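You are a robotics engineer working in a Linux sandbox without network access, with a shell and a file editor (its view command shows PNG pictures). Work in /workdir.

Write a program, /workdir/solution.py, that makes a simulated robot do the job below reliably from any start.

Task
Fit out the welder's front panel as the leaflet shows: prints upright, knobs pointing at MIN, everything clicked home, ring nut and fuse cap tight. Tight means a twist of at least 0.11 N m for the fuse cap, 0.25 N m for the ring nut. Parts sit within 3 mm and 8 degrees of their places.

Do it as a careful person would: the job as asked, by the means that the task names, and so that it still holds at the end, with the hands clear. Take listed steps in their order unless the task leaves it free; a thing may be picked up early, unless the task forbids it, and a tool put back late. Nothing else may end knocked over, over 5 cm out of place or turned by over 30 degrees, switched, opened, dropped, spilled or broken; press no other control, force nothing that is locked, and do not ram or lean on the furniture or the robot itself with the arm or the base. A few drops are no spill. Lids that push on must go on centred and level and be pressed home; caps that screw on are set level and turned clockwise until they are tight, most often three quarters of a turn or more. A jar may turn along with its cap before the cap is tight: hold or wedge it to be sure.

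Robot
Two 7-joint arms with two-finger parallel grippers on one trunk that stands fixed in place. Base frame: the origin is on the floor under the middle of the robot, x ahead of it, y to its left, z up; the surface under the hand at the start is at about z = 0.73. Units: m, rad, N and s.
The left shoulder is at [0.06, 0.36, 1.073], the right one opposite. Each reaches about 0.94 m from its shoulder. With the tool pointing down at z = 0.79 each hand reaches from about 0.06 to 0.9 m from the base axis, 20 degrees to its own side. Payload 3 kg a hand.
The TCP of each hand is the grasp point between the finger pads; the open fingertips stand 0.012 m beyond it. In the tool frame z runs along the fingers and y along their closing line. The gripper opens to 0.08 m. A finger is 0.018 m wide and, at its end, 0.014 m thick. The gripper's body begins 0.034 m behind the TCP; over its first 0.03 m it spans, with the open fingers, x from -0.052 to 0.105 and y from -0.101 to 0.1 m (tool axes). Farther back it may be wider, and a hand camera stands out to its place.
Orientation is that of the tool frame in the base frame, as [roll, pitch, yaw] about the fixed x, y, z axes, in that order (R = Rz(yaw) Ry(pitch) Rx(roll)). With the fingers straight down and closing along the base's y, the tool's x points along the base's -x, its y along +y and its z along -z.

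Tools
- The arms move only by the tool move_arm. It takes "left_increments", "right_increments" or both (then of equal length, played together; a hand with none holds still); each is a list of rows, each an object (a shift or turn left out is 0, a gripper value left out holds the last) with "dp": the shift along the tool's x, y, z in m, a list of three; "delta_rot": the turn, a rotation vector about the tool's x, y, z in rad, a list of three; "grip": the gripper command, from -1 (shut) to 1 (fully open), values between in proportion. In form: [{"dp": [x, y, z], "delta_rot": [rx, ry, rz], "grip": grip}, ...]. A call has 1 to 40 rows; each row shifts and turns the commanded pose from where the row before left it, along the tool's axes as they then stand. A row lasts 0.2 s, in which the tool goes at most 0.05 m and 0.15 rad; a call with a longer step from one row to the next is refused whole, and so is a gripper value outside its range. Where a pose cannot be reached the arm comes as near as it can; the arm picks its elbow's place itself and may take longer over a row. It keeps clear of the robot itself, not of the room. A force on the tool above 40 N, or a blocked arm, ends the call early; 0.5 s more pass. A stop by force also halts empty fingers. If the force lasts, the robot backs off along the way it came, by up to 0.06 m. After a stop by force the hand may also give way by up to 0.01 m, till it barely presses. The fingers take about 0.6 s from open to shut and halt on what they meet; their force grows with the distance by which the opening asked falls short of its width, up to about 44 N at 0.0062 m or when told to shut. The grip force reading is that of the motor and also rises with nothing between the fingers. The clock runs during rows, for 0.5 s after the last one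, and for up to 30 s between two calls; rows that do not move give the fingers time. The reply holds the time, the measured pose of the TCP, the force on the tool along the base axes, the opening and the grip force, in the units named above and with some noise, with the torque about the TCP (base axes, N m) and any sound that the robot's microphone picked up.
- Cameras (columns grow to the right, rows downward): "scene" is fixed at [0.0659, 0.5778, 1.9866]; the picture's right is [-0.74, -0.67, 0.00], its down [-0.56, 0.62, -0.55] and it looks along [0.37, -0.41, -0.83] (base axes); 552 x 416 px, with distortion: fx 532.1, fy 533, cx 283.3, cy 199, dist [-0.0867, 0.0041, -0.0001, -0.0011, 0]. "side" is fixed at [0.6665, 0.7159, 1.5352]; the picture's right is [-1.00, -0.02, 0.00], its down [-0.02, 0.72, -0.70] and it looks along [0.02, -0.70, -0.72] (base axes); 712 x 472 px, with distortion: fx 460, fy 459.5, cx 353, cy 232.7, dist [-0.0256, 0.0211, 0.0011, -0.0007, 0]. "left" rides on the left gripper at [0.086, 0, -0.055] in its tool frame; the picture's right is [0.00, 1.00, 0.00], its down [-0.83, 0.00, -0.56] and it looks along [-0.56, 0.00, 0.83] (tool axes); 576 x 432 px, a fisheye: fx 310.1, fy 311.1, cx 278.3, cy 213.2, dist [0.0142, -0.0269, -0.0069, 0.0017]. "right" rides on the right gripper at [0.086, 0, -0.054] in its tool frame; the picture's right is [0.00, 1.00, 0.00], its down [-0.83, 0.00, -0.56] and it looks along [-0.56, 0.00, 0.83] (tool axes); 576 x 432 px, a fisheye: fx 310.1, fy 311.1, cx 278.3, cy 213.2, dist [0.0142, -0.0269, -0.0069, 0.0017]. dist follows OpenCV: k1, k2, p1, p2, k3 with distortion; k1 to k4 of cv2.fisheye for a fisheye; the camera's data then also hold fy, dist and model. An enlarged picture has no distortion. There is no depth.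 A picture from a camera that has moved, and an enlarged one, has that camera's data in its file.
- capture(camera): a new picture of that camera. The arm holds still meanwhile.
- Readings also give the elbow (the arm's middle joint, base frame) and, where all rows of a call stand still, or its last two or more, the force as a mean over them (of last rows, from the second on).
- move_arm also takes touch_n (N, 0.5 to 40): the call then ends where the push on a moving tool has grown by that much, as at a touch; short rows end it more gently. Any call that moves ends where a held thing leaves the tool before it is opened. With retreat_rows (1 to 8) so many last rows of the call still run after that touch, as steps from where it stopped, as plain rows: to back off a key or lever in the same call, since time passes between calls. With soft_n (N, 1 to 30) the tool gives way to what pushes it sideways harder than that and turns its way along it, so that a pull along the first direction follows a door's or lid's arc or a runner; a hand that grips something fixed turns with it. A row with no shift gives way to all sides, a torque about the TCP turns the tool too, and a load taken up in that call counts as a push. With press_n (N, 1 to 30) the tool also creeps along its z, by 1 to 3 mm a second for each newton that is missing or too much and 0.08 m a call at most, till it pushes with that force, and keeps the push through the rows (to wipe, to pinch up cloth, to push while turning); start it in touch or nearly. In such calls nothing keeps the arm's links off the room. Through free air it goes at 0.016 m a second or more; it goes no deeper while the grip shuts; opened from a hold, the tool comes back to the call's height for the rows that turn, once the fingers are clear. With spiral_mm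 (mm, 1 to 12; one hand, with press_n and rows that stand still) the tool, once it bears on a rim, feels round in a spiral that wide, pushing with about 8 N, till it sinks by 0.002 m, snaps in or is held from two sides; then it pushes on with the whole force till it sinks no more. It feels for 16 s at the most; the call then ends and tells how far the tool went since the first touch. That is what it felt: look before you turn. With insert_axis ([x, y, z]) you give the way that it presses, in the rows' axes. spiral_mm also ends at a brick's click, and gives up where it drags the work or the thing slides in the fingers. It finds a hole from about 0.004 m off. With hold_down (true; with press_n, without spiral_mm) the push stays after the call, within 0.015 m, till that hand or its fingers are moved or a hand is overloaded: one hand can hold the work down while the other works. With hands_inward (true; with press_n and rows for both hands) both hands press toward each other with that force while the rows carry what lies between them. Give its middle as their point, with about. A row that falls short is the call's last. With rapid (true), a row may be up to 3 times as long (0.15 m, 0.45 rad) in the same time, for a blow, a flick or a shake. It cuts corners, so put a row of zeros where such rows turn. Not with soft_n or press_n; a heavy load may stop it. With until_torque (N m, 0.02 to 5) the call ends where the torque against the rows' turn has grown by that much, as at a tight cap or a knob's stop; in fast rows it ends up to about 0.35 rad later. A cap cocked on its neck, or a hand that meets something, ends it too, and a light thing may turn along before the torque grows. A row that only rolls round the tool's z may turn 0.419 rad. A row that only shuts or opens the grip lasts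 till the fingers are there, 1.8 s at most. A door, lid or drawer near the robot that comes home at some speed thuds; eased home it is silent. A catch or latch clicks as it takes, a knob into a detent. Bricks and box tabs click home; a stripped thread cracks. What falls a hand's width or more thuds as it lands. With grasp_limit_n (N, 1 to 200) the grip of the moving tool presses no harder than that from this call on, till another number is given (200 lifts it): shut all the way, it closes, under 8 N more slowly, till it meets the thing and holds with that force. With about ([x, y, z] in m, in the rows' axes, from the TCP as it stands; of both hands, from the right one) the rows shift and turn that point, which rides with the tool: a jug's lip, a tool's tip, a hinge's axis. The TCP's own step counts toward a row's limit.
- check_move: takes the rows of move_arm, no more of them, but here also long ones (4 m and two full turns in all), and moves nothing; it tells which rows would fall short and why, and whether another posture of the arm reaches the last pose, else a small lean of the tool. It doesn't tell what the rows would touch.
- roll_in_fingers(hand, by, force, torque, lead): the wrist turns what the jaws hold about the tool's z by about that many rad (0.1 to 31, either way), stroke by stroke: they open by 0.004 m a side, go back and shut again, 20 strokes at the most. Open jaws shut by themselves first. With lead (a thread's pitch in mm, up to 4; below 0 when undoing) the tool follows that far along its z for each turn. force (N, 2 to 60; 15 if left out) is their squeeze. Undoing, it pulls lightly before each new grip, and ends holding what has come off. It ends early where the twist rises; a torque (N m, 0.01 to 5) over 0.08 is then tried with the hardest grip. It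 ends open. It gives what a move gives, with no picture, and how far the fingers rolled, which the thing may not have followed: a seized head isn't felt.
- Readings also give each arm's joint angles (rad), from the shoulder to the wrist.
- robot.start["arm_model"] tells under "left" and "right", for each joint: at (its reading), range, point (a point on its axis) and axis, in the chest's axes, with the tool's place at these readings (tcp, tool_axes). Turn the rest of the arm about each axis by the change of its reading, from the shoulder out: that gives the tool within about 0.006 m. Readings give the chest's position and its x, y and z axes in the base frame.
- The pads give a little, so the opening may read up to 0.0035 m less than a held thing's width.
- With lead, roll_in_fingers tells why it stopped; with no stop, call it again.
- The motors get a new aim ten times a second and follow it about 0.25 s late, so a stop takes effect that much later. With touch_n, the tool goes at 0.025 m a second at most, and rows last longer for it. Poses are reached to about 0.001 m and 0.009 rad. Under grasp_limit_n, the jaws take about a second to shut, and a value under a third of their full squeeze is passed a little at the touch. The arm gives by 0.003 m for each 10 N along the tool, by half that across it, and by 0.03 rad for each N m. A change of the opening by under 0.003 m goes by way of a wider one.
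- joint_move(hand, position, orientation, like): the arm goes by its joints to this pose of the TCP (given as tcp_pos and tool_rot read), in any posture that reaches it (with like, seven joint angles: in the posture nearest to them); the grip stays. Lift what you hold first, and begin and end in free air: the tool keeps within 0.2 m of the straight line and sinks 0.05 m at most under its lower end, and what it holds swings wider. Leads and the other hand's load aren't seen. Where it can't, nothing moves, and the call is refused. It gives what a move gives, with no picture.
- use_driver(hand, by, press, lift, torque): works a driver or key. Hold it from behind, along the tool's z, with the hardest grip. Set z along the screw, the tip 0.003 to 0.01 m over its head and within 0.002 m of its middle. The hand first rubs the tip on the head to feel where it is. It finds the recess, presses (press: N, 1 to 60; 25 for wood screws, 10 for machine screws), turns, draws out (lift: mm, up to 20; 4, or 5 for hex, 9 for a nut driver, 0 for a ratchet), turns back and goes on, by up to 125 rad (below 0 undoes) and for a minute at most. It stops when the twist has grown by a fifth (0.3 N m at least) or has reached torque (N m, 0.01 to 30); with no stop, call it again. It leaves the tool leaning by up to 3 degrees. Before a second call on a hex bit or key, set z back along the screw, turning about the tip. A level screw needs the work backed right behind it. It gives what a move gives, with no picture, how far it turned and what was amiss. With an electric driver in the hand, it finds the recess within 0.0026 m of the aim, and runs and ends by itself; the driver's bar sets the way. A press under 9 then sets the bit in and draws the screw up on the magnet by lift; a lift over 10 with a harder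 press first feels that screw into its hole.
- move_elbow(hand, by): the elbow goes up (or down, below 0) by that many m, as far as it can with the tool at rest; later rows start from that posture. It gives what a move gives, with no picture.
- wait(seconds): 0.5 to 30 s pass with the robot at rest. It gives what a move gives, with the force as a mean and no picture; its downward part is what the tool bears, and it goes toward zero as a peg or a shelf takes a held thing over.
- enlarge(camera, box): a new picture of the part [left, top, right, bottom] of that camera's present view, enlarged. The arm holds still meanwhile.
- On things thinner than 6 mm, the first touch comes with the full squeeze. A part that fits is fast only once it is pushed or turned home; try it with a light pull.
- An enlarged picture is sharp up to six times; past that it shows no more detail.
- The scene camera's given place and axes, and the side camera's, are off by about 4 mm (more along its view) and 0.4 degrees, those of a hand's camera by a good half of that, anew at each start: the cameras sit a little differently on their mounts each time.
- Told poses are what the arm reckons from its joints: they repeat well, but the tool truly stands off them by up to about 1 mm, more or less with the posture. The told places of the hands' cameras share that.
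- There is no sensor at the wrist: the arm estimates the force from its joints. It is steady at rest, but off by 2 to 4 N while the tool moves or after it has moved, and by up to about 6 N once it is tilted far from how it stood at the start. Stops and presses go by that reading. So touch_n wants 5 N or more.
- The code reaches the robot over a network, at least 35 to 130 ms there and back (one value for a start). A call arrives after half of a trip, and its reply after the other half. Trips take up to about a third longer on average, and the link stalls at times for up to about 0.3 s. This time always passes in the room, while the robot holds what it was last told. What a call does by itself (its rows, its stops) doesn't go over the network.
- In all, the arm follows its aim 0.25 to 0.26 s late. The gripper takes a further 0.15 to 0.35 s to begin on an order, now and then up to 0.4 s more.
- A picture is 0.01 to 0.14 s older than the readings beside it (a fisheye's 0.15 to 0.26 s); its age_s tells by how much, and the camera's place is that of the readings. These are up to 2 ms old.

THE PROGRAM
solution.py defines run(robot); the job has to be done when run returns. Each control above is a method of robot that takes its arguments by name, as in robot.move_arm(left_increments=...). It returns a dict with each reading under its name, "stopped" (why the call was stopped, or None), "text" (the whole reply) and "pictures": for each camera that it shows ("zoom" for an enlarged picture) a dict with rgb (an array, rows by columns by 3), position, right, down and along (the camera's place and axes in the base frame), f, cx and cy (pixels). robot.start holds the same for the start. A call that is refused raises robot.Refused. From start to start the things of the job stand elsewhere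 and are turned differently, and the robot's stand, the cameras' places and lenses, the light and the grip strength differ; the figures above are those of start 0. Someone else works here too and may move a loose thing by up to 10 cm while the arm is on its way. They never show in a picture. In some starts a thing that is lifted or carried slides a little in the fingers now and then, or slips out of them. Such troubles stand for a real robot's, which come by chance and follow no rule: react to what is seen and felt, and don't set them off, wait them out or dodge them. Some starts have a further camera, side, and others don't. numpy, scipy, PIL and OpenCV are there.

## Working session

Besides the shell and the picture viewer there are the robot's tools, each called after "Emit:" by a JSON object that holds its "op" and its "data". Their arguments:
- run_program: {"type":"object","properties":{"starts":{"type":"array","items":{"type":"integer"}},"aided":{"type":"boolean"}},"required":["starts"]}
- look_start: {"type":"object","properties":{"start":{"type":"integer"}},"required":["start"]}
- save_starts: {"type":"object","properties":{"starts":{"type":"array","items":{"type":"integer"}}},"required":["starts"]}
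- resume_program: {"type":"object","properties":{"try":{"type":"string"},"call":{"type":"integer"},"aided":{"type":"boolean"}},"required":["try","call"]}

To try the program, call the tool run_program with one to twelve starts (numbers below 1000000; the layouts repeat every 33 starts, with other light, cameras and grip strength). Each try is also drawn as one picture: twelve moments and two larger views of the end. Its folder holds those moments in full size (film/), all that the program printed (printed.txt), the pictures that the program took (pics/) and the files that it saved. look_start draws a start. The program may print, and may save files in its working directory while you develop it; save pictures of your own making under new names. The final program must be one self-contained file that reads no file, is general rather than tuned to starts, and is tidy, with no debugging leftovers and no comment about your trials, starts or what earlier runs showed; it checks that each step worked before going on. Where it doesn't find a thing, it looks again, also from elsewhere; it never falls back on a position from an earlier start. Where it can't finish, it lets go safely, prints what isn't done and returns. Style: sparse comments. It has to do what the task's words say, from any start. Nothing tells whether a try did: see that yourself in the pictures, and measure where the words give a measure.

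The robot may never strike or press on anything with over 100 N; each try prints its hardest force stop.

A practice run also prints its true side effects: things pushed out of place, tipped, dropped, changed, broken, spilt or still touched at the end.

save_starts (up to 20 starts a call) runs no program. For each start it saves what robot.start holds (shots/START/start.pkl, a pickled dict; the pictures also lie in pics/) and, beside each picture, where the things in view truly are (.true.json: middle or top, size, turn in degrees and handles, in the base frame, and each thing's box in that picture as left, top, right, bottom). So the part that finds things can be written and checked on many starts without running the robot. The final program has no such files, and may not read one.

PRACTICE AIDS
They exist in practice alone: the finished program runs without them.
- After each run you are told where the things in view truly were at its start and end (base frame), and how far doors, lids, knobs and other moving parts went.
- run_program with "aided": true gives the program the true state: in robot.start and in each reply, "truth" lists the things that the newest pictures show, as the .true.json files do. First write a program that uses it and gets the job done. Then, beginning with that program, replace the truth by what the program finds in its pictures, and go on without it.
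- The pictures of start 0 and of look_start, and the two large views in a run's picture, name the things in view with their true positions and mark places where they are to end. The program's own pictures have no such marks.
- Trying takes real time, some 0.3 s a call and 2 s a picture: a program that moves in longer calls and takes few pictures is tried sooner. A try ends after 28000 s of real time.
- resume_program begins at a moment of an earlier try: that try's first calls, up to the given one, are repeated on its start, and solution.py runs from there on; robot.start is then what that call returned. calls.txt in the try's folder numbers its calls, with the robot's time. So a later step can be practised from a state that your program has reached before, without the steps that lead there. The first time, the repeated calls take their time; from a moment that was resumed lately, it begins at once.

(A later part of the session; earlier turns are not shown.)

```bash
cd /workdir; cat src/e_find.py
```

```text
# ---------------------------------------------------------------- finding the parts

LOOK_MARGIN = 0.022


def standing_out(views, bench, region):
    """For each cell, how surely something stands there on the mat, a board or the panel."""
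    ground = BENCH.points(0)[..., :2]
    reached = np.min([np.linalg.norm(ground - SHOULDER[name][:2], axis=-1) for name in HANDS], 0) < 0.95
    cells = np.argwhere(region & reached & (np.abs(ground[..., 1]) < 0.68) & bench.inside & ~bench.taken)
    where = tuple(cells.T)
    cluttered = grown(bench.foreign, 6 * MM) | grown(bench.jig, 3 * MM) & grown(~bench.panel, 8 * MM)
    kinds = np.where(cluttered, 2, bench.panel)[where]
    sure = np.zeros(BENCH.shape, np.float32)
    levels = np.array([9, 17, 25]) * MM
    total, weights = np.zeros((3, len(cells))), np.full((3, len(cells)), 0.1)
    for view in views:
        mat = likeness(view.tones, MAT, 0.12)
        board = likeness(view.tones, BOARD, 0.06) * (view.tones[..., 0] > -0.3)
        panel = np.maximum(likeness(view.tones, PANEL_FACE, 0.2), likeness(view.tones, (0, *NEUTRAL), 0.2))
        odd = 1 - np.minimum(2 * np.dstack([np.maximum(mat, board), panel]), 1)
        changes = view.changes()
        odd = np.dstack([odd[..., 0], np.maximum(odd[..., 1], changes), changes])
        for i, level in enumerate(levels):
            points = BENCH.at(cells, level)
            points[:, 2] += bench.floor[where]
            rays = view.position - points
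            steep = rays[:, 2] / np.linalg.norm(rays, axis=1)
            near = np.flatnonzero(steep > 0.65)
            columns, rows = np.round(view.project(points[near])).astype(int).T
            inside = (columns >= 0) & (columns < odd.shape[1]) & (rows >= 0) & (rows < odd.shape[0])
            near, rows, columns = near[inside], rows[inside], columns[inside]
            weight = steep[near] ** 4 * view.valid[rows, columns] * bench.in_sight(points[near], view.position)
            total[i, near] += weight * odd[rows, columns, kinds[near]]
            weights[i, near] += weight
    sure[where] = (total / weights).max(0)
    return sure


def sites_of(sure):
    """The middles of the things that stand out, the largest first."""
    solid_cells = opened(ndimage.binary_fill_holes(sure > 0.62), 6 * MM)
    depth = cv2.GaussianBlur(cv2.distanceTransform(np.uint8(solid_cells), cv2.DIST_L2, 5), (0, 0), 1)
    peaks = np.argwhere((depth == cv2.dilate(depth, disc_kernel(18 * MM))) & (depth > 1.0))
    sites = []
    for cell in sorted(peaks, key=lambda c: -depth[tuple(c)]):
        if all(np.linalg.norm(cell - other) > 1.2 * depth[tuple(other)] + 4 for other in sites):
            sites.append(cell)
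    return [BENCH.at(cell, 0)[:2] for cell in sites[:45]]


def best_views(views, point, bench, count):
    """Views that show the point well, from different sides."""
    ring = point + disc(0.03, 0, 8)
    worth = {}
    for view in views:
        ray = view.position - point
        shown = (view.resample(view.valid, ring[None])[1][0] & bench.in_sight(ring, view.position)).mean()
        if shown > 0.3:
            worth[view] = shown * ray[2] ** 2 / np.linalg.norm(ray) ** 4
    chosen = []
    while worth and len(chosen) < count:
        chosen.append(max(worth, key=worth.get))
        del worth[chosen[-1]]
    return chosen


def is_pocket(views, xy):
    """Whether the dark patch there has one outline on a board's top from all sides."""
    points = Grid((xy[0] - 0.032, xy[0] + 0.032), (xy[1] - 0.032, xy[1] + 0.032), MM).points(BOARD_Z)
    blobs = []
    for view in views:
        level, seen = view.resample(view.tones[..., 0], points)
        labels, _ = ndimage.label((level < 0.15) & seen)
        middle = labels[24:40, 24:40]
        blobs.append(labels == np.bincount(middle[middle > 0], minlength=2)[1:].argmax() + 1)
    common = np.all(blobs, 0).sum()
    return len(views) > 2 and 0.5 * np.any(blobs, 0).sum() < common < 1800


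class Guess:
    """A part in a pose, and how well some views bear that out."""

    def __init__(self, part, shape, pose, patches=None):
        self.part, self.shape, self.pose = part, shape, pose
        self.middle = apply(pose, shape.middle)
        self.views, self.credit = None, 8 if part.shape is FUSE else 1
        self.score, self.agreement, self.colour = 400, 0.6, 0.6
        if patches:
            self.score, self.agreement = total_score(patches, shape, pose), agreement(patches, shape, pose)
            score, area = np.mean([patch.colour_score(shape, pose) for patch in patches], 0)
            self.colour = self.agreement if shape.colour == "black" else (score + 4) / (area + 12)
        self.coloured = shape.colour not in ("black", "grey", "steel") and self.colour > 0.5
        self.upright = tilt_of(pose) < 0.01

    @property
    def worth(self):
        colour = max(self.colour, 0.3 if self.views else 0.01)
        return max(self.score, 1) * max(self.agreement, 0.01) * colour * self.credit * (1.5 if self.upright else 1)

    def overlaps(self, other):
        return np.linalg.norm((self.middle - other.middle)[:2]) < 0.42 * (self.shape.radius + other.shape.radius)


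def shows_colour(patches, shape, span=0.022):
    """Whether there is any of the shape's most telling material near the patches' middle."""
    half, span = patches[0].half, round(span / patches[0].cell)
    middle = slice(half - span, half + span)
    return max(np.maximum(p.evidence(shape.colour)[middle, middle], 0).sum() for p in patches) > 15


def upright_guesses(part, patches, xy, bench, fine=(1.5 * MM,), span=10 * MM):
    guesses = []
    around = bench.height(xy + disc(0.02, 0, 8)[:, :2])
    for floor in (TABLE_Z, BOARD_Z, PANEL_Z):
        if np.abs(around - floor).min() > 8 * MM:
            continue
        for shape in {part.shape, part.head} if floor == BOARD_Z else [part.shape]:
            pose = best_spin(patches, shape, search(patches, shape, xy, floor, False, span)[0])
            if agreement(patches, shape, pose) > 0.1:
                pose = refine(patches, shape, pose, freedoms_of(shape, pose, True), fine)
                guesses.append(Guess(part, shape, pose, patches))
    return guesses


def lying_guesses(part, patches, xy, bench, tries=1, fine=(2 * MM,), span=10 * MM):
    shape, floor = part.shape, float(np.percentile(bench.height(xy + disc(0.012, 0, 7)[:, :2]), 30))
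    starts = []
    for pose in search(patches, shape, xy, floor, True, span):
        if len(starts) < tries and all(np.trace(pose[:3, :3].T @ other[:3, :3]) < 2.5 for other in starts):
            starts.append(pose)
    return [free_guess(part, patches, pose, fine) for pose in starts]


def propped(guess, bench):
    """Whether anything next to the part could hold it up aslant."""
    lowest = apply(guess.pose, guess.shape.hull)[:, 2].min()
    ring = guess.middle + np.vstack([disc(2 * guess.shape.radius * share, 0) for share in (0.5, 0.85, 1.2)])
    return bench.height(ring).max() > lowest + 3.5 * MM or np.ptp(bench.height(ring[:20])) > 3 * MM


def can_rest(guess, bench):
    """Whether a pose that is not upright is one in which a part can lie."""
    tilt = tilt_of(guess.pose) / DEG
    return tilt > 6 and (60 < tilt < 120 or tilt > 168 or propped(guess, bench))


def free_guess(part, patches, pose, fine):
    shape = part.shape

    def sunk(trial):
        return 3 * (max(TABLE_Z - apply(trial, shape.hull)[:, 2].min(), 0) / MM) ** 2

    for step in fine:
        pose = best_spin(patches, shape, pose)
        pose = refine(patches, shape, pose, freedoms_of(shape, pose, False), [step], sunk)
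    return Guess(part, shape, pose, patches)


def share_out(guesses):
    """One guess for each part, no two in one place, that explain the most together."""
    places = []
    for guess in sorted((g for g in guesses if g.agreement > 0.15), key=lambda g: -g.worth):
        place = next((place for first, place in places if guess.overlaps(first)), None)
        if place is None:
            places.append((guess, place := {}))
        place.setdefault(guess.part, guess)
    parts = list(dict.fromkeys(part for _, place in places for part in place))
    gains = [[math.log1p(place[part].worth / 5) if part in place else 0 for _, place in places] for part in parts]
    pairs = zip(*linear_sum_assignment(np.reshape(gains, (len(parts), len(places))), maximize=True))
    return {parts[i]: places[j][1][parts[i]] for i, j in pairs if parts[i] in places[j][1]}


def guess_places(parts, views, bench, region):
    """Guesses where the parts are, from wide views."""
    sites, guesses = [], []
    for xy in sites_of(standing_out(views, bench, region)):
        point = np.r_[xy, bench.height(xy) + 14 * MM]
        best = best_views(views, point, bench, 4)
        if best:
            patches = [Patch(view, frame(point), 0.055, 1.25 * MM, bench) for view in best]
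            pocket = bench.height(xy, bench.boards) and is_pocket(best, xy)
            guesses += [guess for part in parts if shows_colour(patches, part.shape)
                        for guess in upright_guesses(part, patches, xy, bench) if guess.coloured or not pocket]
            sites += [] if pocket else [(xy, patches)]
    sure = [guess for guess in share_out(guesses).values() if guess.agreement > 0.4 and guess.colour > 0.5]
    sites = [site for site in sites
             if not any(g.coloured and np.linalg.norm(g.middle[:2] - site[0]) < g.shape.radius for g in sure)]
    for part in [part for part in parts if part not in [guess.part for guess in sure]]:
        for coloured in (True, False):
            found = [guess for xy, patches in sites if shows_colour(patches, part.shape) == coloured
                     for guess in lying_guesses(part, patches, xy, bench) if tilt_of(guess.pose) > 6 * DEG]
            guesses += found
            if any(guess.agreement > 0.5 and guess.coloured for guess in found):
                break
    return guesses


def fine_patches(parts, views, point, bench):
    radii = [part.shape.radius for part in parts]
    cell = 0.25 * MM if min(radii) < 0.0165 else 0.45 * MM
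    return [Patch(view, frame(point), max(radii) + LOOK_MARGIN, cell, bench) for view in views]


def fuse_guesses(part, views, xy, bench, loose):
    """The likeliest places round xy of a fuse that stands in a board's hole, or else is loose."""
    rotations = [np.eye(3)] + [yawed(a * DEG) @ turn([90 * DEG, 0, 0]) for a in range(0, 180, 10)] * loose
    shape, guesses = FUSE if loose else FUSE_IN_HOLE, []
    for floor in (TABLE_Z, BOARD_Z, PANEL_Z) if loose else (BOARD_Z,):
        plane = frame(np.r_[xy, floor + (3 if loose else 6) * MM])
        patches = [Patch(view, plane, 0.135, 0.4 * MM, bench if loose else None) for view in views]
        span = patches[0].half - 55
        places = np.dstack(np.indices((2 * span + 1,) * 2)[::-1] - span) * patches[0].cell + xy
        poses = [resting(shape, rotation, xy, floor) for rotation in rotations]
        scores = np.array([sum(patch.scores_around(shape, pose, span) for patch in patches) for pose in poses])
        scores[:, np.abs(bench.height(places) - floor) > 8 * MM] = -np.inf
        if not loose:
            bare = [cv2.blur(likeness(p.tones, BOARD, 0.12) * (p.tones[..., 0] > 0), (55, 55)) for p in patches]
            scores[:, np.median(bare, 0)[55:-55, 55:-55] < 0.5] = -np.inf
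        for _ in range(2 if loose else 3):
            which, row, column = np.unravel_index(scores.argmax(), scores.shape)
            if np.isfinite(scores[which, row, column]):
                pose = shifted(poses[which], np.r_[places[row, column] - xy, 0])
                fine = fine_patches([part], views, apply(pose, shape.middle), bench)
                guesses.append(free_guess(part, fine, pose, [MM]) if which else upright_guess(part, shape, fine, pose))
            scores[:, np.linalg.norm(places - places[row, column], axis=-1) < 0.018] = -np.inf
    return guesses


def in_place_guess(part, patches, bench):
    """The best pose of the part on its way into its own place."""
    shape, target = FUSE_IN_HOLDER if part.shape is FUSE else part.head, part.target(bench.pose)
    poses = [best_spin(patches, shape, raised(target, height)) for height in np.linspace(0, part.entry - part.seat, 6)]
    pose = max(poses, key=lambda pose: total_score(patches, shape, pose))
    pose = refine(patches, shape, pose, [np.eye(6)[2], *freedoms_of(shape, pose, True)], [1.5 * MM, 0.6 * MM],
                  lambda trial: 20 * max(np.abs(trial - pose)[:3, 3].max() / MM - 3, 0) ** 2)
    return Guess(part, shape, pose, patches)


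def close_guesses(parts, views, xy, bench, hints):
    """The best poses near xy for each of the parts, from enlarged views."""
    plane = frame(np.r_[xy, np.median(bench.height(xy + disc(0.012, 0, 7)[:, :2])) + 14 * MM])
    reach = max(part.shape.radius for part in parts) + LOOK_MARGIN + 0.01
    cell = 0.4 * MM if parts[0].shape is FUSE else MM
    coarse = [Patch(view, plane, reach, cell, bench) for view in views]
    fine = fine_patches(parts, views, plane[:3, 3], bench)
    guesses = [leaning_instead(upright_guess(part, rough.shape, fine, rough.pose), fine, bench)
               for part in parts for rough in upright_guesses(part, coarse, xy, bench)]
    guesses += [in_place_guess(part, fine, bench) for part in parts
                if np.linalg.norm(part.target(bench.pose)[:2, 3] - xy) < 0.015]
    best = max(guesses, key=lambda guess: guess.score, default=None)
    if not (best and min(best.agreement, best.colour) > 0.55 and (best.coloured or best.shape is FUSE_IN_HOLE)):
        for part in parts:
            rough = lying_guesses(part, coarse, xy, bench, 4)
            rough += [free_guess(part, coarse, pose, [2 * MM]) for pose in hints.get(part, [])]
            rough.sort(key=lambda guess: -guess.score * (1 if can_rest(guess, bench) else 0.8))
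            found = [free_guess(part, fine, guess.pose, (1.5 * MM, 0.6 * MM)) for guess in rough[:2]]
            guesses += [guess for guess in found if tilt_of(guess.pose) > 6 * DEG]
    guesses = [guess for guess in guesses if guess.agreement > (0.16 if guess.coloured else 0.3)
               and np.linalg.norm(guess.middle[:2] - xy) < 0.025]
    for guess in guesses:
        guess.views = views
        guess.credit *= 3 * (guess.score / max(other.score for other in guesses)) ** 6
        guess.credit *= 1 if guess.upright or can_rest(guess, bench) else 0.5
        if "ink" in guess.shape.materials:
            score, area = np.mean([patch.ink_score(guess.shape, guess.pose) for patch in fine], 0)
            guess.credit *= np.clip((score + 2) / (area + 2), 0.25, 1)
    return guesses


def upright_guess(part, shape, patches, pose):
    pose = best_spin(patches, shape, pose)
    return Guess(part, shape, refine(patches, shape, pose, freedoms_of(shape, pose, True), [0.7 * MM]), patches)


def leaning_instead(guess, patches, bench):
    """The guess, or a better one in which the part leans or hangs on an edge next to it."""
    shape = guess.shape
    if shape is not guess.part.shape or not propped(guess, bench):
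        return guess
    others = [free_guess(guess.part, patches, raised(guess.pose, lift), (2 * MM, 0.7 * MM)) for lift in (0, 6 * MM)]
    other = max(others, key=lambda other: other.score)
    if tilt_of(other.pose) < 6 * DEG:
        if other.middle[2] - guess.middle[2] < 3 * MM:
            return guess
        pose = frame(other.middle - shape.middle, yawed(lean_and_yaw(other.pose[:3, :3])[1]))
        other = upright_guess(guess.part, shape, patches, pose)
    return other if other.score > 1.04 * guess.score else guess


def print_turn(shape, pose, views):
    """How far the print on top of an upright round part is turned from the pose."""
    marks = [(name, points * MM) for name, points in shape.parts[-1][2]
             if name in ("white", "ink", "black") and not np.ptp(points[:, 2])]
    grid, angles = Grid((-0.015, 0.015), (-0.015, 0.015), 0.2 * MM), np.arange(-45, 46) * DEG
    points = grid.points(marks[0][1][0, 2])
    radii = np.linalg.norm(points[..., :2], axis=-1)

    def detail(image):
        return cv2.GaussianBlur(image, (0, 0), 1) - cv2.GaussianBlur(image, (0, 0), 6)

    images, scores = [], []
    for view in views:
        logs = np.log(view.rgb + np.float32(10))
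        image, seen = view.resample(-logs.max(2) if marks[0][0] == "black" else logs.min(2), apply(pose, points))
        images.append(detail(image) * seen * (radii < 12.5 * MM))
    for angle in angles:
        drawn = np.zeros(grid.shape, np.float32)
        for _, outline in marks:
            grid.fill(drawn, outline @ yawed(angle).T, 1)
        drawn = (detail(drawn) * (radii < 10.5 * MM))[15:-15, 15:-15]
        scores.append(sum(cv2.matchTemplate(image, drawn, cv2.TM_CCORR).max() for image in images)
                      / np.square(drawn).sum())
    return angles[ndimage.gaussian_filter1d(scores, 2, mode="nearest").argmax()]
```

```bash
cd /workdir; cat src/f_plan.py
```

```text
# ---------------------------------------------------------------- room and reach

def box_surface(x, y, z, step):
    axes = [np.linspace(low, high, math.ceil((high - low) / step) + 1) for low, high in (x, y, z)]
    points = np.stack(np.meshgrid(*axes, indexing="ij"), -1)
    outer = np.ones(points.shape[:3], bool)
    outer[1:-1, 1:-1, 1:-1] = False
    return points[outer] * MM


# Boxes in the tool frame (mm); a finger's y counts from its pad.
FINGER_BOXES = [((-9, 9), (0, 14), (3, 12)), ((-9.5, 9.5), (0, 17), (-7, -2)), ((-10, 10), (3, 23), (-17, -12)),
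                ((-11, 11), (3, 28), (-30, -22))]
BODY_BOXES = [((-31, 31), (-101, 101), (-100, -34)), ((-52, 115), (-18, 18), (-85, -45)),
              ((-50, 50), (-50, 50), (-260, -100))]
FINGER = np.vstack([box_surface(*box, 5) for box in FINGER_BOXES])
BODY = np.vstack([box_surface(*box, step) for box, step in zip(BODY_BOXES, (17, 17, 34))])
HAND_CORNERS = np.vstack([corners(*box) for box in FINGER_BOXES + BODY_BOXES]) * MM
JOINT_BALL = np.vstack([disc(0.14, 0, 12), disc(0.11, -0.045, 10), disc(0.05, -0.068, 5)])
PAD = corners((-9, 9), (0,), (-7, 12)) * MM
# From tight to roomy: the fingers' gap beside the part, the margins round fingers and body, and the cost.
FITS = [(2 * MM, 0, 0, 10), (2 * MM, 0, 5 * MM, 4), (3.5 * MM, 2 * MM, 8 * MM, 1), (6 * MM, 6 * MM, 14 * MM, 0)]
UPPER_ARM, FOREARM = 0.327, 0.393
THREAD_SLACK = 6 * DEG


class Posture:
    """The arm at some tool poses, with its elbow at the highest."""

    def __init__(self, name, poses):
        along, up = poses[:, :3, 2], np.array([0, 0, 1])
        flange = poses[:, :3, 3] - 0.207 * along - SHOULDER[name]
        forearm, rolls = flange * (1, 1, 0), []
        for _ in range(3):
            radial = unit(forearm - along * (forearm * along).sum(-1, keepdims=True))
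            rolls.append(np.arctan2(-(radial * poses[:, :3, 1]).sum(-1), -(radial * poses[:, :3, 0]).sum(-1)))
            wrist = flange - 0.088 * radial
            span, level = np.linalg.norm(wrist, axis=-1, keepdims=True), unit(wrist * (1, 1, 0))
            rise = np.arcsin(wrist[:, 2:] / span)
            slope = rise - corner_angle(FOREARM, span, UPPER_ARM)
            forearm = level * np.cos(slope) + up * np.sin(slope)
        rise += corner_angle(UPPER_ARM, span, FOREARM)
        self.wrist = SHOULDER[name] + wrist
        self.elbow = SHOULDER[name] + UPPER_ARM * (level * np.cos(rise) + up * np.sin(rise))
        self.spare = UPPER_ARM + FOREARM - 0.006 - span[:, 0]
        self.unfolded = np.linalg.norm(wrist[:, :2], axis=-1) - 0.215
        self.bend = (along * (level * np.sin(slope) - up * np.cos(slope))).sum(-1)
        self.swivel = np.arctan2((along * np.cross(up, level)).sum(-1), self.bend)
        self.yaw = wrap(rolls[0] + SIDE[name] * 45 * DEG)
        self.roll = self.yaw + wrap(rolls[-1] - rolls[0])


def corner_angle(a, b, opposite):
    return np.arccos(np.clip((a * a + b * b - opposite * opposite) / (2 * a * b), -1, 1))


def strain(name, poses):
    """How awkward each tool pose is for the arm.

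    It is infinite out of reach, too near the shoulder, past the last joint's stop and where the wrist would flip."""
    arm = Posture(name, poses)
    margins = np.array([arm.spare / 0.02, arm.unfolded / 0.1, (arm.bend - 0.1) / 0.35])
    cost = (1, 3, 3) @ np.clip(1 - margins, 0, 1) ** 2 + (arm.roll / (140 * DEG)) ** 6 + arm.swivel ** 2
    possible = (margins > 0).all(0) & (np.abs(arm.roll) < 155 * DEG) & (np.abs(arm.yaw) < 165 * DEG)
    return np.where(possible, cost, np.inf)


class Room:
    """Where a hand fits, among the bench's things and the given parts."""

    def __init__(self, bench, parts):
        self.bench, self.heights, self.widened = bench, np.maximum(bench.floor, heights_of(parts)), {}

    def over(self, points, margin):
        """The least height of each set of points over what is under them or within the margin."""
        if margin not in self.widened:
            self.widened[margin] = cv2.dilate(self.heights, disc_kernel(2 * margin))
        return (points[..., 2] - self.bench.height(points, self.widened[margin])).min(-1)

    def clearance(self, name, poses, openings, margin, berth):
        axes, places = poses[:, :3, :3].transpose(0, 2, 1), poses[:, None, :3, 3]
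        aside = axes[:, None, 1] * np.reshape(openings, (-1, 1, 1)) / 2
        fingers = np.concatenate([FINGER @ axes + aside, FINGER * (1, -1, 1) @ axes - aside], 1) + places
        arm = Posture(name, poses)
        links = np.hstack([arm.wrist[:, None] + JOINT_BALL, arm.elbow[:, None] + 1.3 * JOINT_BALL])
        return np.min([self.over(fingers, margin), self.over(BODY @ axes + places, berth) - berth / 2,
                       self.over(links, berth + 0.01) - berth / 2], 0)

    def fit(self, name, poses, widths, lift):
        """For each tool pose its cost (infinite where it will not do) and the opening there is room for."""
        effort, widths = strain(name, poses), np.broadcast_to(widths, len(poses))
        costs, openings = np.full(len(poses), np.inf), np.zeros(len(poses))
        left = np.flatnonzero(np.isfinite(effort))
        for gap, margin, berth, cost in FITS:
            if len(left):
                left = left[self.clearance(name, poses[left], widths[left] + 2 * gap, margin, berth) > lift]
                costs[left], openings[left] = effort[left] + cost, widths[left] + 2 * gap
        return costs, openings

    def free_spots(self, count):
        """Clear places on the mat that both hands reach easily."""
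        points = BENCH.points(TABLE_Z)
        bare = np.uint8((self.heights < TABLE_Z + 2 * MM) & self.bench.inside)
        worth = np.minimum(cv2.distanceTransform(bare, cv2.DIST_L2, 5) * BENCH.cell, 0.09)
        worth -= 0.15 * np.linalg.norm(points[..., :2] - (0.45, 0), axis=-1) + (points[..., 0] < 0.37)
        spots = []
        for _ in range(count):
            spots.append(points[np.unravel_index(worth.argmax(), worth.shape)][:2])
            worth[np.linalg.norm(points[..., :2] - spots[-1], axis=-1) < 0.07] = -2
        return spots


# ---------------------------------------------------------------- holds

class Plan:
    """One arm takes a part with a hold (the tool's pose in the part's frame) and sets it down at goal."""

    def __init__(self, cost, hand, hold, width, opening, goal=None, release=None, final=False):
        self.cost, self.hand, self.hold, self.width, self.opening = cost, hand, hold, width, opening
        self.grip, self.goal, self.release, self.final = hold, goal, release, final


def azimuths(shape):
    return np.arange(0, 360, 90 if shape.square else 10) * DEG


def width_profile(shape, azimuth):
    """Heights along the shape, and its width at each between fingers that come from that side."""
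    levels = np.arange(0.25 * MM, shape.hull[:, 2].max(), 0.5 * MM)
    widths = np.zeros(len(levels))
    for body in shape.bodies:
        inside = (levels > body[:, 2].min()) & (levels < body[:, 2].max())
        widths[inside] = np.maximum(widths[inside], np.ptp(body @ yawed(azimuth)[:, 1]))
    return levels, widths


def mounting_plans(part, room, panels):
    """Ways to take an upright part straight to its place."""
    holds, widths, pitches = [], [], []
    for azimuth in azimuths(part.shape):
        width = np.interp(part.tip + 2 * MM, *width_profile(part.shape, azimuth))
        for pitch in [0] if part.thread else range(-50, 51, 10):
            rotation = yawed(azimuth) @ turn([0, pitch * DEG, 0]) @ DOWN
            holds.append(frame((0, 0, part.tip - (PAD @ rotation[2]).min()), rotation))
            widths.append(width)
            pitches.append(pitch)
    holds, widths, pitches = np.array(holds), np.array(widths), np.array(pitches)
    plans = []
    for hand in HANDS:
        places = part.target(panels[hand]) @ holds
        if part.thread:
            places = places @ frame(rotation=yawed(THREAD_SLACK))
        taking, openings = room.fit(hand, part.pose @ holds, widths, 0.2 * MM)
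        setting, releases = room.fit(hand, places, widths, 0.2 * MM)
        for i in np.flatnonzero(np.isfinite(taking)):
            j = i if part.shape.turned else np.where(pitches == pitches[i], setting, np.inf).argmin()
            if np.isfinite(setting[j]) and pitches[j] == pitches[i]:
                cost = taking[i] + setting[j] + (pitches[i] / 18) ** 2 + widths[i] / 0.1
                # A pad on a knob's raised pointer would turn the knob.
                cost += 3 * ("knob" in part.name and abs(holds[i][:3, 1] @ TO_MIN[:, 0]) > 0.7)
                plans.append(Plan(cost, hand, holds[i], widths[i], openings[i], places[j] @ inverse(holds[i]),
                                  releases[j], True))
    return plans


def fuse_plans(part, room, panels):
    """Ways to take a fuse that lies on its side aslant by one end, and to start it into its holder."""
    axis, plans = part.pose[:3, 2], []
    aside = unit(np.cross(axis, (0, 0, 1)))
    for hand, end, flip, pitch in itertools.product(HANDS, (1, -1), (0, math.pi), np.array([40, 45, 50]) * DEG):
        upward = np.column_stack([np.cross(aside, axis), end * aside, end * axis])
        lying = frame(part.middle - upward @ FUSE.middle, upward)
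        rotation = turn([0, pitch, 0]) @ DOWN @ yawed(flip)
        pad = PAD @ rotation.T
        hold = frame((-2.4 * MM, 0, 27 * MM) - pad[pad[:, 0].argmin()] * (1, 0, 1), rotation)
        short = max(22 * MM - apply(hold, PAD)[:, 2].min(), 0)
        goals = np.array([raised(part.target(panels[hand]), short) @ frame(rotation=yawed(a)) for a in azimuths(FUSE)])
        taking, openings = room.fit(hand, np.array([lying @ hold]), 6 * MM, -2 * MM)
        setting, releases = room.fit(hand, goals @ hold, 6 * MM, -2 * MM)
        best = setting.argmin()
        if np.isfinite(taking[0] + setting[best]):
            plans.append(Plan(taking[0] + setting[best], hand, hold, 6 * MM, openings[0], goals[best], releases[best], True))
            plans[-1].grip = inverse(part.pose) @ lying @ hold
    return plans


def side_grips(shape, azimuth):
    """Holds from that side across the shape's axis, in a frame turned that way: pose, width and cost."""
    levels, widths = width_profile(shape, azimuth)
    lengths = width_profile(shape, azimuth + 90 * DEG)[1] if shape.square else np.full(len(levels), MM)
    columns, rows = np.nonzero(np.abs(np.arange(-24, 25, 2) * MM)[:, None] < lengths / 2)
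    touchable = np.column_stack([(columns - 12) * 2 * MM, 0 * rows, levels[rows]])
    reach = math.ceil(lengths.max() / (8 * MM)) + 1
    places = corners(np.arange(-reach, reach + 1) * 4 * MM, (0,), np.arange(-0.008, levels[-1] + 0.01, 0.002))
    hull, heights = shape.hull @ yawed(azimuth), levels - places[:, 2:]
    for pitch in np.arange(-180, 180, 5) * DEG:
        rotation = turn([0, pitch, 0]) @ DOWN
        extent = corners((-9, 9), (0,), (-20, 12)) @ rotation[2] * MM
        width = (widths * ((heights > extent.min() - 1.5 * MM) & (heights < extent.max() + 1.5 * MM))).max(1)
        x, _, z = np.moveaxis((touchable - places[:, None]) @ rotation, -1, 0)
        held = (np.abs(x) < 7 * MM) & (np.abs(z - 2 * MM) < 8 * MM) & (widths[rows] > width[:, None] - 0.8 * MM)
        contact = held.sum(1) / (4 if shape.square else 1)
        deep = (hull @ rotation[:, 2]).min() - places @ rotation[:, 2] < -30 * MM
        for i in np.flatnonzero((contact >= 5) & ~deep):
            off_pad = np.hypot(x[i, held[i]].mean(), z[i, held[i]].mean() - 3 * MM) / (7 * MM)
            off_axis = touchable[held[i], 0].mean() / (10 * MM)
            yield frame(places[i], rotation), width[i], 12 / contact[i] + off_pad ** 2 + off_axis ** 2


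def side_tilt(shape, azimuth):
    """The tilt (about the y of a frame turned by azimuth) at which the shape rests on its side."""
    hull, tilts = shape.hull @ yawed(azimuth), np.arange(70, 111) * DEG
    return tilts[((shape.middle - hull) @ [np.sin(tilts), 0 * tilts, np.cos(tilts)]).max(0).argmin()]


def ways_down(shape, azimuth, standing):
    """Such tilts from which the shape settles upright, or else on its side; each with its cost."""
    if standing:
        hull = shape.hull @ yawed(azimuth)
        tipping = math.atan2(hull[hull[:, 2] < 0.1 * MM, 0].max(), 1.25 * shape.middle[2])
        return [(tilt, 3 * (tilt / tipping) ** 2 + abs(tilt)) for tilt in np.arange(-35, 36, 5) * DEG
                if abs(tilt) < 0.6 * tipping]
    rest = side_tilt(shape, azimuth)
    return [(side * (rest + off), 12 + 8 * abs(off)) for side in (-1, 1) for off in np.arange(-10, 16, 5) * DEG]


def best_tilt(shape, azimuth, hold, ways):
    """The cheapest of the ways down that keeps the hand off the table, and its cost."""
    tilts, costs = np.array(ways).T
    ups = np.array([np.sin(tilts), 0 * tilts, np.cos(tilts)])
    spare = (apply(hold, HAND_CORNERS) @ ups).min(0) - (shape.hull @ yawed(azimuth) @ ups).min(0)
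    lean = np.arccos(np.clip(-hold[:3, 2] @ ups, -1, 1))
    costs = np.where(spare > 2 * MM, costs + (lean / (45 * DEG)) ** 2 + np.clip(1 - spare / (6 * MM), 0, 1), np.inf)
    return tilts[costs.argmin()], costs.min()


@functools.cache
def carrying_holds(shape, standing):
    """Holds in which the shape can be set down: poses, widths, costs and its rotations when down."""
    holds = []
    for azimuth in azimuths(shape):
        if shape.square or not azimuth:
            ways = ways_down(shape, azimuth, standing)
            grips = [(*grip, *best_tilt(shape, azimuth, grip[0], ways)) for grip in side_grips(shape, azimuth)]
        turned = frame(rotation=yawed(azimuth))
        holds += [(turned @ pose, width, cost + extra, turn([0, -tilt, 0]) @ yawed(-azimuth))
                  for pose, width, cost, tilt, extra in grips if extra < np.inf]
    return [np.array(column) for column in zip(*holds)]


def lean_costs(poses):
    """What it costs to take a part with the tool in each of these poses; infinite if it leans too far."""
    down, slope = -poses[:, 2, 2], poses[:, 2, 1]
    costs = (np.arccos(np.clip(down, -1, 1)) / (45 * DEG)) ** 2 + (slope / 0.2) ** 2
    return np.where((down > 0.49) & (np.abs(slope) < 0.45), costs, np.inf)


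def regrip_costs(shape, goals, room):
    """How hard it will be to stand up a part that lies at each of the goals, which differ only in place and yaw."""
    holds, widths, costs, _ = carrying_holds(shape, True)
    poses, efforts = goals[0] @ holds, [np.full(len(goals), 15.0)]
    spare = (poses[:, 2, :3] @ HAND_CORNERS.T).min(1) + poses[:, 2, 3] - TABLE_Z
    costs = np.where(spare > 1.5 * MM, costs + lean_costs(poses) - np.minimum(spare / (2 * MM), 3), np.inf)
    while len(efforts) < 10 and np.isfinite(costs.min()):
        i = costs.argmin()
        efforts += [room.fit(hand, goals @ holds[i], widths[i], MM)[0] for hand in HANDS]
        costs[(holds[:, :3, :3] * holds[i, :3, :3]).sum((1, 2)) > 2.9] = np.inf
    return np.min(efforts, 0)


def places_on_mat(shape, rotation, spots):
    return np.array([resting(shape, yawed(yaw * DEG) @ rotation, spot, TABLE_Z)
                     for spot in spots for yaw in range(0, 360, 15)])


def set_down(plan, shape, rotation, room, spots):
    """Completes the plan with a place on the mat; returns whether there is one."""
    goals = places_on_mat(shape, rotation, spots)
    costs, releases = room.fit(plan.hand, goals @ plan.hold, np.ptp(shape.hull @ plan.hold[:3, 1]), MM)
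    costs += np.repeat(np.arange(len(spots)), 24) * 0.5
    if abs(rotation[2, 2]) < 0.7:
        sinking = side_tilt(shape, math.atan2(rotation[2, 1], rotation[2, 0])) - tilt_of(rotation)
        settled = turn(unit(np.cross((0, 0, 1), rotation[:, 2])) * sinking) @ rotation
        lying = places_on_mat(shape, settled, spots)
        costs += ndimage.uniform_filter1d(regrip_costs(shape, lying, room).reshape(-1, 24), 3, mode="wrap").ravel()
    best = costs.argmin()
    plan.goal, plan.release, plan.cost = goals[best], releases[best], plan.cost + costs[best]
    return np.isfinite(costs[best])


def staging_plans(part, room, standing, skews=(0,), count=5):
    """Ways to bring a part to a free place on the mat, upright or else on its side.

    skews: angles by which the fingers may meet a flat-sided part, which then turns between them."""
    holds, widths, costs, rotations = carrying_holds(part.shape, standing)
    costs = costs + lean_costs(part.pose @ holds)
    usable = np.flatnonzero(np.isfinite(costs))
    source = np.tile(usable, len(skews))
    grips = holds[source]
    grips[:, :3, :3] = np.concatenate([yawed(skew * DEG) @ holds[usable, :3, :3] for skew in skews])
    costs = costs[source] + (np.repeat(skews, len(usable)) / 13) ** 2
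    poses, spots, plans = part.pose @ grips, room.free_spots(2 if standing else 3), []
    for hand in HANDS:
        rough = costs + strain(hand, poses)
        order, found = rough.argsort()[:np.isfinite(rough).sum()], []
        for chunk in np.split(order, range(250, len(order), 250))[:120 * bool(len(order))]:
            if len(found) > count and min(found)[0] < rough[chunk[0]] + 1:
                break
            across = ((part.shape.hull - grips[chunk, None, :3, 3]) * grips[chunk, None, :3, 1]).sum(-1)
            taking, openings = room.fit(hand, poses[chunk], np.minimum(2 * np.abs(across).max(1), 0.068), MM)
            found += [entry for entry in zip(costs[chunk] + taking, chunk, openings) if entry[0] < np.inf]
        taken = []
        for cost, i, opening in sorted(found):
            if len(taken) < count and all(np.trace(grips[i][:3, :3].T @ other) < 2.93 for other in taken):
                taken.append(grips[i][:3, :3])
                plan = Plan(cost + 2, hand, holds[source[i]], widths[source[i]], opening)
                plan.grip = grips[i]
                plans += [plan] if set_down(plan, part.shape, rotations[source[i]], room, spots) else []
    return plans


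def pinching_plans(part, room, count=3):
    """Ways to lift a part out of a tight place just as it lies, and to set it down in the open."""
    hull, yaws = apply(part.pose, part.shape.hull) - part.middle, np.arange(0, 360, 10) * DEG
    spans = np.array([np.ptp(hull @ yawed(yaw)[:, 1]) for yaw in yaws])
    skews = (spans - ndimage.minimum_filter1d(spans, 5, mode="wrap")) / (2 * MM)
    plans, base = [], 13 if tilt_of(part.pose) < 115 * DEG else 22
    for hand in HANDS:
        outward, options = unit((part.middle - SHOULDER[hand]) * (1, 1, 0)), []
        leans = [np.cross(outward, (0, 0, out)) + side * outward
                 for out in (0, 15, -15, 22, 30) for side in (0, -12, 12)]
        for (yaw, skew), lean in itertools.product(zip(yaws, skews), leans):
            rotation = turn(lean * DEG) @ yawed(yaw) @ DOWN
            across = hull @ rotation[:, 1]
            cost = base + skew + lean @ lean / 400 + (rotation[2, 1] / 0.2) ** 2
            for aside, depth in itertools.product((0, -5, 5), (8, 5, 2)):
                place = part.middle + rotation @ (aside * MM, (across.max() + across.min()) / 2, (depth - 12) * MM)
                options.append((frame(place, rotation), np.ptp(across), cost + abs(aside) / 2 + 12 / depth))
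        poses, widths, costs = (np.array(column) for column in zip(*options))
        taking, openings = room.fit(hand, poses, widths, 0.5 * MM)
        costs += taking
        for _ in range(count):
            i = costs.argmin()
            plan = Plan(costs[i], hand, inverse(part.pose) @ poses[i], widths[i], openings[i])
            if np.isfinite(plan.cost) and set_down(plan, part.shape, part.pose[:3, :3], room, room.free_spots(3)):
                plans.append(plan)
            costs[poses[:, :3, 1] @ poses[i, :3, 1] > 0.95] = np.inf
    return plans


def plans_for(part, room, panels, failures=()):
    """Yields ways to bring the part to its place, or nearer to that, the best first.

    failures: the hands and tool poses with which taking it has not worked."""
    tilt, movable, plans = tilt_of(part.pose), part.shape is not FUSE, []
    kinds = [(0, tilt < 0.01, lambda: mounting_plans(part, room, panels)),
             (0, tilt > 0.01 and not movable, lambda: fuse_plans(part, room, panels)),
             (3.5, movable, lambda: staging_plans(part, room, True)),
             (9, part.shape.square, lambda: staging_plans(part, room, True, (-30, -20, -10, 10, 20, 30))),
             (14, movable and tilt > 40 * DEG, lambda: staging_plans(part, room, False)),
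             (14, movable or tilt > 0.01, lambda: pinching_plans(part, room))]
    for least, possible, more in kinds:
        while plans and plans[0].cost < least:
            yield plans.pop(0)
        for plan in more() if possible else []:
            grip = part.pose @ plan.grip
            plan.cost += 6 * sum(hand == plan.hand and np.abs((grip - pose) * (1, 1, 1, 20)).max() < 0.3
                                 for hand, pose in failures)
            plan.cost += 30 * (part.just_moved and abs(tilt_of(plan.goal) - tilt) < 30 * DEG < tilt)
            plans.append(plan)
        plans.sort(key=lambda plan: plan.cost)
    yield from plans
```

```bash
cd /workdir; sed -n 1,290p src/g_job.py
```

```text
# ---------------------------------------------------------------- the job

TRAVEL_Z = 0.865
HOVER = 0.045


def at_least(pose, z):
    return raised(pose, max(0, z - pose[2, 3]))


def way_up(pose):
    """The steepest way out for fingers that stand beside a part."""
    return unit(np.array([0, 0, 1]) - pose[2, 1] * pose[:3, 1])


class Job:
    def __init__(self, robot):
        self.robot = robot
        self.arms = {name: Arm(robot, name) for name in HANDS}
        self.parts = leaflet_steps()
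        self.guesses, self.failures = [], []
        self.first_views, self.bench, self.panel, self.panels = None, None, None, None

    def room(self, without=None):
        return Room(self.bench, [part for part in self.parts if part is not without and part.pose is not None])

    # ------------------------------------------------------------ moving

    def park(self, arm):
        """Brings the arm to rest above its side of the bench; returns whether it had to move."""
        rest = frame((0.48, SIDE[arm.name] * 0.36, 1.2), DOWN)
        if arm.near(rest, 0.02, 0.2):
            return False
        high = at_least(arm.pose, 0.96)
        high[:2, 3] = min(high[0, 3], 0.56), np.clip(high[1, 3], -0.36, 0.36)
        for pose in (high, rest):
            if self.bench is None:
                arm.move(at_least(arm.pose, 1.02), at_least(pose, 1.02))
            else:
                self.travel(arm, pose, self.room())
            if arm.pose[2, 3] > 0.94 and arm.swing(rest, ELBOW_UP):
                break
        return True

    def use(self, name):
        """That arm in a good posture, with the other one out of its way."""
        self.park(self.arms[HANDS[1 - HANDS.index(name)]])
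        if abs(self.arms[name].joints[2]) > 0.8:
            self.park(self.arms[name])
        return self.arms[name]

    @staticmethod
    def route(name, start, goal, room):
        """Poses that lead up, across and down to the goal, as clear of everything as can be."""
        def drawn_back(pose):
            return shifted(pose, [min(0, 0.56 - pose[0, 3]), 0, 0])

        best = (np.inf, None)
        for height, detour in itertools.product((TRAVEL_Z, 0.93, 1.03), (False, True)):
            up, over = at_least(start, height), at_least(goal, height)
            way = [up, drawn_back(up), drawn_back(over), over] if detour else [up, over]
            path = np.array(path_through(name, way, 0.02))
            fault = np.maximum(0.03 - room.clearance(name, path, 0.06, 0.014, 0.014), 0).sum()
            fault += 0.05 * np.isinf(strain(name, path)).sum()
            if fault < best[0] - 0.002:
                best = fault, way
            if not fault:
                break
        return [*best[1], goal]

    def travel(self, arm, goal, room, **options):
        wall = self.bench.left if arm.name == "left" else -self.bench.right
        return arm.move(*self.route(arm.name, arm.pose, goal, room), leeway=wall - 0.105, **options)

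    def reachable(self, arm, stops, room):
        """Asks the robot whether the arm can follow the routes through the stops."""
        way = [arm.pose]
        for stop in stops:
            way += self.route(arm.name, way[-1], stop, room)
        path = path_through(arm.name, way, 0.5, 0.6)
        try:
            reply = self.robot.check_move(**{arm.name + "_increments": Arm.rows(path)})
        except self.robot.Refused:
            return True
        log('check', arm.name, reply['text'][:230]) if 'fall short' in reply['text'] else None #DEV
        return "fall short" not in reply["text"]

    # ------------------------------------------------------------ looking

    def wide_view(self, arm):
        return View(self.robot.capture(camera=arm.name)["pictures"][arm.name], arm)

    def zoom(self, arm, point, reach):
        """An enlarged view of what lies within reach of the point."""
        lens = arm.lens
        local = apply(inverse(arm.pose @ arm.mount @ frame(arm.correction[:3], turn(arm.correction[3:]))), point)
        middle = lens_pixels(local, lens["f"], np.array([lens["cx"], lens["cy"]]), lens["dist"])
        size = np.array(lens["rgb"].shape[1::-1])
        half = int(np.clip(lens["f"] * math.atan2(reach, np.linalg.norm(local)), 46, size[1] / 2 - 2))
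        column, row = (int(c) for c in np.clip(middle, half, size - half))
        reply = self.robot.enlarge(camera=arm.name, box=[column - half, row - half, column + half, row + half])
        return View(reply["pictures"]["zoom"], arm)

    def vantages(self, arm, point, distances, count, room):
        """Tool poses from which the camera sees the point well, from different sides."""
        poses, rays, costs = [], [], []
        for heading, slant, distance in itertools.product(np.arange(-150, 181, 30) * DEG,
                                                          np.array([10, 24, 38, 50]) * DEG, distances):
            rays.append(yawed(heading) @ (math.sin(slant), 0, -math.cos(slant)))
            poses.append(arm.looking(point - distance * rays[-1], heading, slant))
            hidden = 1 - self.bench.in_sight(point + disc(0.025, -0.004, 8), point - distance * rays[-1]).mean()
            costs.append(4 * hidden + 8 * (distance - distances[0]) + 0.4 * slant ** 2)
        poses, rays = np.array(poses), np.array(rays)
        costs = costs + 0.5 * strain(arm.name, poses)
        costs[room.clearance(arm.name, poses, 0.08, 0.014, 0.014) < 0.02] = np.inf
        chosen = []
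        while len(chosen) < count and np.isfinite(costs.min()):
            chosen.append(costs.argmin())
            costs += 1.5 * np.exp(-np.square(rays - rays[chosen[-1]]).sum(-1) / 0.4)
            costs[chosen[-1]] = np.inf
        return sorted(poses[chosen], key=lambda pose: attitude(arm.name, pose)[2])

    def views_of(self, arm, point, distances, count, reach=None):
        room, views = self.room(), []
        for pose in self.vantages(arm, point, distances, count, room):
            self.travel(arm, pose, room, pause=2)
            views.append(self.zoom(arm, point, reach) if reach else self.wide_view(arm))
        return views

    def sweep(self):
        """Wide views of the whole bench, lane by lane from the middle outward."""
        views = []
        for name in HANDS:
            arm, stations = self.use(name), [(0.43, 14), (0.56, 24), (0.68, 34)]
            self.park(arm)
            for lane in (0.11, 0.32, 0.53):
                if lane > 0.4:
                    _, _, right, left = mat_extent(mat_seen(views))
                    lane = min(lane, (left if name == "left" else -right) - 0.14)
                    if lane < 0.37:
                        break
                for x, slant in stations:
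                    arm.move(arm.looking((x, SIDE[name] * lane, 1.06), 0, slant * DEG), pause=2)
                    views.append(self.wide_view(arm))
                stations.reverse()
        return views

    def locate_panel(self):
        for _ in range(3):
            self.first_views = self.sweep()
            panel = find_panel(self.first_views)
            if panel is not None:
                self.bench = Bench(self.first_views, panel)
                near = [view for name in HANDS[::-1]
                        for view in self.views_of(self.use(name), panel[:3, 3], (0.25, 0.32), 5, 0.14)]
                self.panel, self.panels = calibrate(near, panel)
            if self.panel is not None:
                log('panel', self.panel[:3, 3], lean_and_yaw(self.panel[:3, :3])[1] / DEG, 'arms', (self.panels['left'] - self.panel)[:3, 3] * 1000, [a.correction * 1000 for a in self.arms.values()]) #DEV
                for view in self.first_views:
                    view.place(view.arm.correction)
                return
        raise Trouble("the panel is not to be seen")

    def survey(self, views):
        """Finds the bench's fixed things and the loose parts."""
        self.bench = Bench(views, self.panel)
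        for part in self.parts:
            if part.mounted:
                self.bench.add(part)
        for view in views:
            earlier = min(self.first_views, key=lambda first: np.linalg.norm(first.position - view.position))
            if earlier is not view and np.linalg.norm(earlier.position - view.position) < 0.01:
                view.earlier = earlier
        self.guesses = []
        self.search(views, ~self.bench.panel if views is self.first_views else self.bench.inside)

    def search(self, views, region):
        """Replaces what is known of the region by what the views show."""
        parts = [part for part in self.parts if not part.mounted]
        self.guesses = [guess for guess in self.guesses if not self.bench.height(guess.middle, region)]
        self.guesses += guess_places([part for part in parts if part.shape is not FUSE], views, self.bench, region)
        self.assign()
        log('search', ' '.join(f'{p.name[:2]}{p.name.split()[-1][0]}:' + (describe(p.guess) if p.guess else 'NONE') for p in parts)) #DEV

    def assign(self):
        chosen = share_out([guess for guess in self.guesses if not guess.part.mounted])
        for part in self.parts:
            if not part.mounted:
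                part.guess = chosen.get(part)
                part.pose = part.guess and part.guess.pose

    def forget(self, point, radius):
        self.guesses = [guess for guess in self.guesses if np.linalg.norm((guess.middle - point)[:2]) > radius]

    def nearer_hand(self, point):
        return "left" if point[1] > 0 else "right"

    def inspect(self, part, hand=None):
        """Looks closely at where the part is thought to be, and settles what is there."""
        point, doubtful = part.middle, tilt_of(part.pose) > 0.01 or not part.guess.coloured
        hints = {part: []}
        for guess in sorted(self.guesses, key=lambda guess: -guess.worth):
            if guess.overlaps(part.guess) and guess.worth > 0.15 * part.guess.worth and not guess.part.mounted:
                hints.setdefault(guess.part, []).extend([guess.pose] * (tilt_of(guess.pose) > 0.01))
        for other in self.parts:
            unsure = not (other.mounted or other.guess and other.guess.coloured and other.guess.agreement > 0.45)
            if doubtful and unsure and FUSE not in (part.shape, other.shape):
                hints.setdefault(other, [])
        reach = max(other.shape.radius for other in hints) + LOOK_MARGIN + 0.008
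        arm = self.use(hand or self.nearer_hand(point))
        views = self.views_of(arm, point, (0.21, 0.27, 0.35), 3 if doubtful else 2, reach)
        if not views:
            raise Trouble(f"there is no view of the {part.name}")
        self.forget(point, 0.6 * part.shape.radius)
        found = close_guesses(list(hints), views, point[:2], self.bench, hints)
        self.guesses += found
        self.assign()
        log('inspect', part.name, arm.name, len(views), [g.part.name + ':' + describe(g) for g in sorted(found, key=lambda g: -g.worth)[:3]]) #DEV

    def look_for_fuse(self, part, xy, loose):
        """The fuse is too small for the wide views, so it is searched for in enlarged ones."""
        views = self.views_of(self.use(self.nearer_hand(xy)), np.r_[xy, BOARD_Z], (0.33, 0.38), 3, 0.14)
        found = fuse_guesses(part, views, xy, self.bench, loose) if views else []
        self.guesses += found
        self.assign()
        log('fuse', xy, [describe(g) for g in found]) #DEV

    def look_around(self, point):
        views = self.views_of(self.use(self.nearer_hand(point)), np.r_[point[:2], TABLE_Z], (0.32, 0.38), 4)
        self.search(views, np.linalg.norm(BENCH.points(0)[..., :2] - point[:2], axis=-1) < 0.16)

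    def searches(self, part):
        """Searches ever wider; yields after each step what a guess must be worth to be looked into."""
        yield 12
        if part.shape is FUSE:
            labels, count = ndimage.label(self.bench.boards)
            boards = [BENCH.at(ndimage.center_of_mass(labels == i + 1), 0)[:2] for i in range(count)]
            first = self.panel[:2, 3] if part.last_seen is None else part.last_seen[:2]
            around = sorted(first + corners((-0.17, 0, 0.17), np.arange(-2, 3) * 0.17, (0,))[:, :2],
                            key=lambda xy: np.linalg.norm(xy - first))
            places = [(xy, False) for xy in sorted(boards, key=lambda xy: xy[1])]
            places.insert(len(places) if part.last_seen is None else 0, (first, True))
            for xy, loose in places + [(xy, True) for xy in around[1:] if self.bench.height(xy, self.bench.inside)]:
                self.look_for_fuse(part, xy, loose)
                yield 12
        else:
            if part.last_seen is not None:
                self.look_around(part.last_seen)
                yield 12
            self.survey(self.sweep())
            yield 12
        yield 0

    def find(self, part):
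        """Makes sure of where the part is."""
        for least in self.searches(part):
            for _ in range(4):
                if part.guess is None or part.guess.worth < least or part.guess.views:
                    break
                if part.last_seen is None and part.shape is not FUSE:
                    part.last_seen = part.middle
                plan = next(plans_for(part, self.room(part), self.panels), None) if part.guess.upright else None
                self.inspect(part, plan and plan.hand)
            if part.guess is not None and part.guess.views:
                part.last_seen = part.middle
                return
        raise Trouble(f"the {part.name} is not to be found")

    # ------------------------------------------------------------ taking and setting down

    def choose(self, part):
        room, refused = self.room(part), []
        for plan in plans_for(part, room, self.panels, self.failures):
            stops = np.array([part.pose @ plan.grip, plan.goal @ plan.hold])
            if any(hand == plan.hand and np.abs(stops - other).max() < 0.3 for hand, other in refused):
                continue
            arm = self.use(plan.hand)
            if self.reachable(arm, stops, room) or self.park(arm) and self.reachable(arm, stops, room):
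                log('plan', part.name, plan.hand, 'final' if plan.final else 'stage', f'{plan.cost:.1f} pitch {np.arccos(-plan.hold[2, 2]) / DEG:.0f} at', plan.hold[:3, 3] * 1000, f'w {plan.width * 1000:.0f} open {plan.opening * 1000:.0f} rel {plan.release * 1000:.0f} goal', plan.goal[:3, 3], f'tilt {tilt_of(plan.goal) / DEG:.0f}') #DEV
                return plan
            refused.append((plan.hand, stops))
            if len(refused) > 7:
                break
        return None

    def last_look(self, arm, part):
        """From just above the part: it must still be there, and its pose is made more exact."""
        guess = part.guess
```

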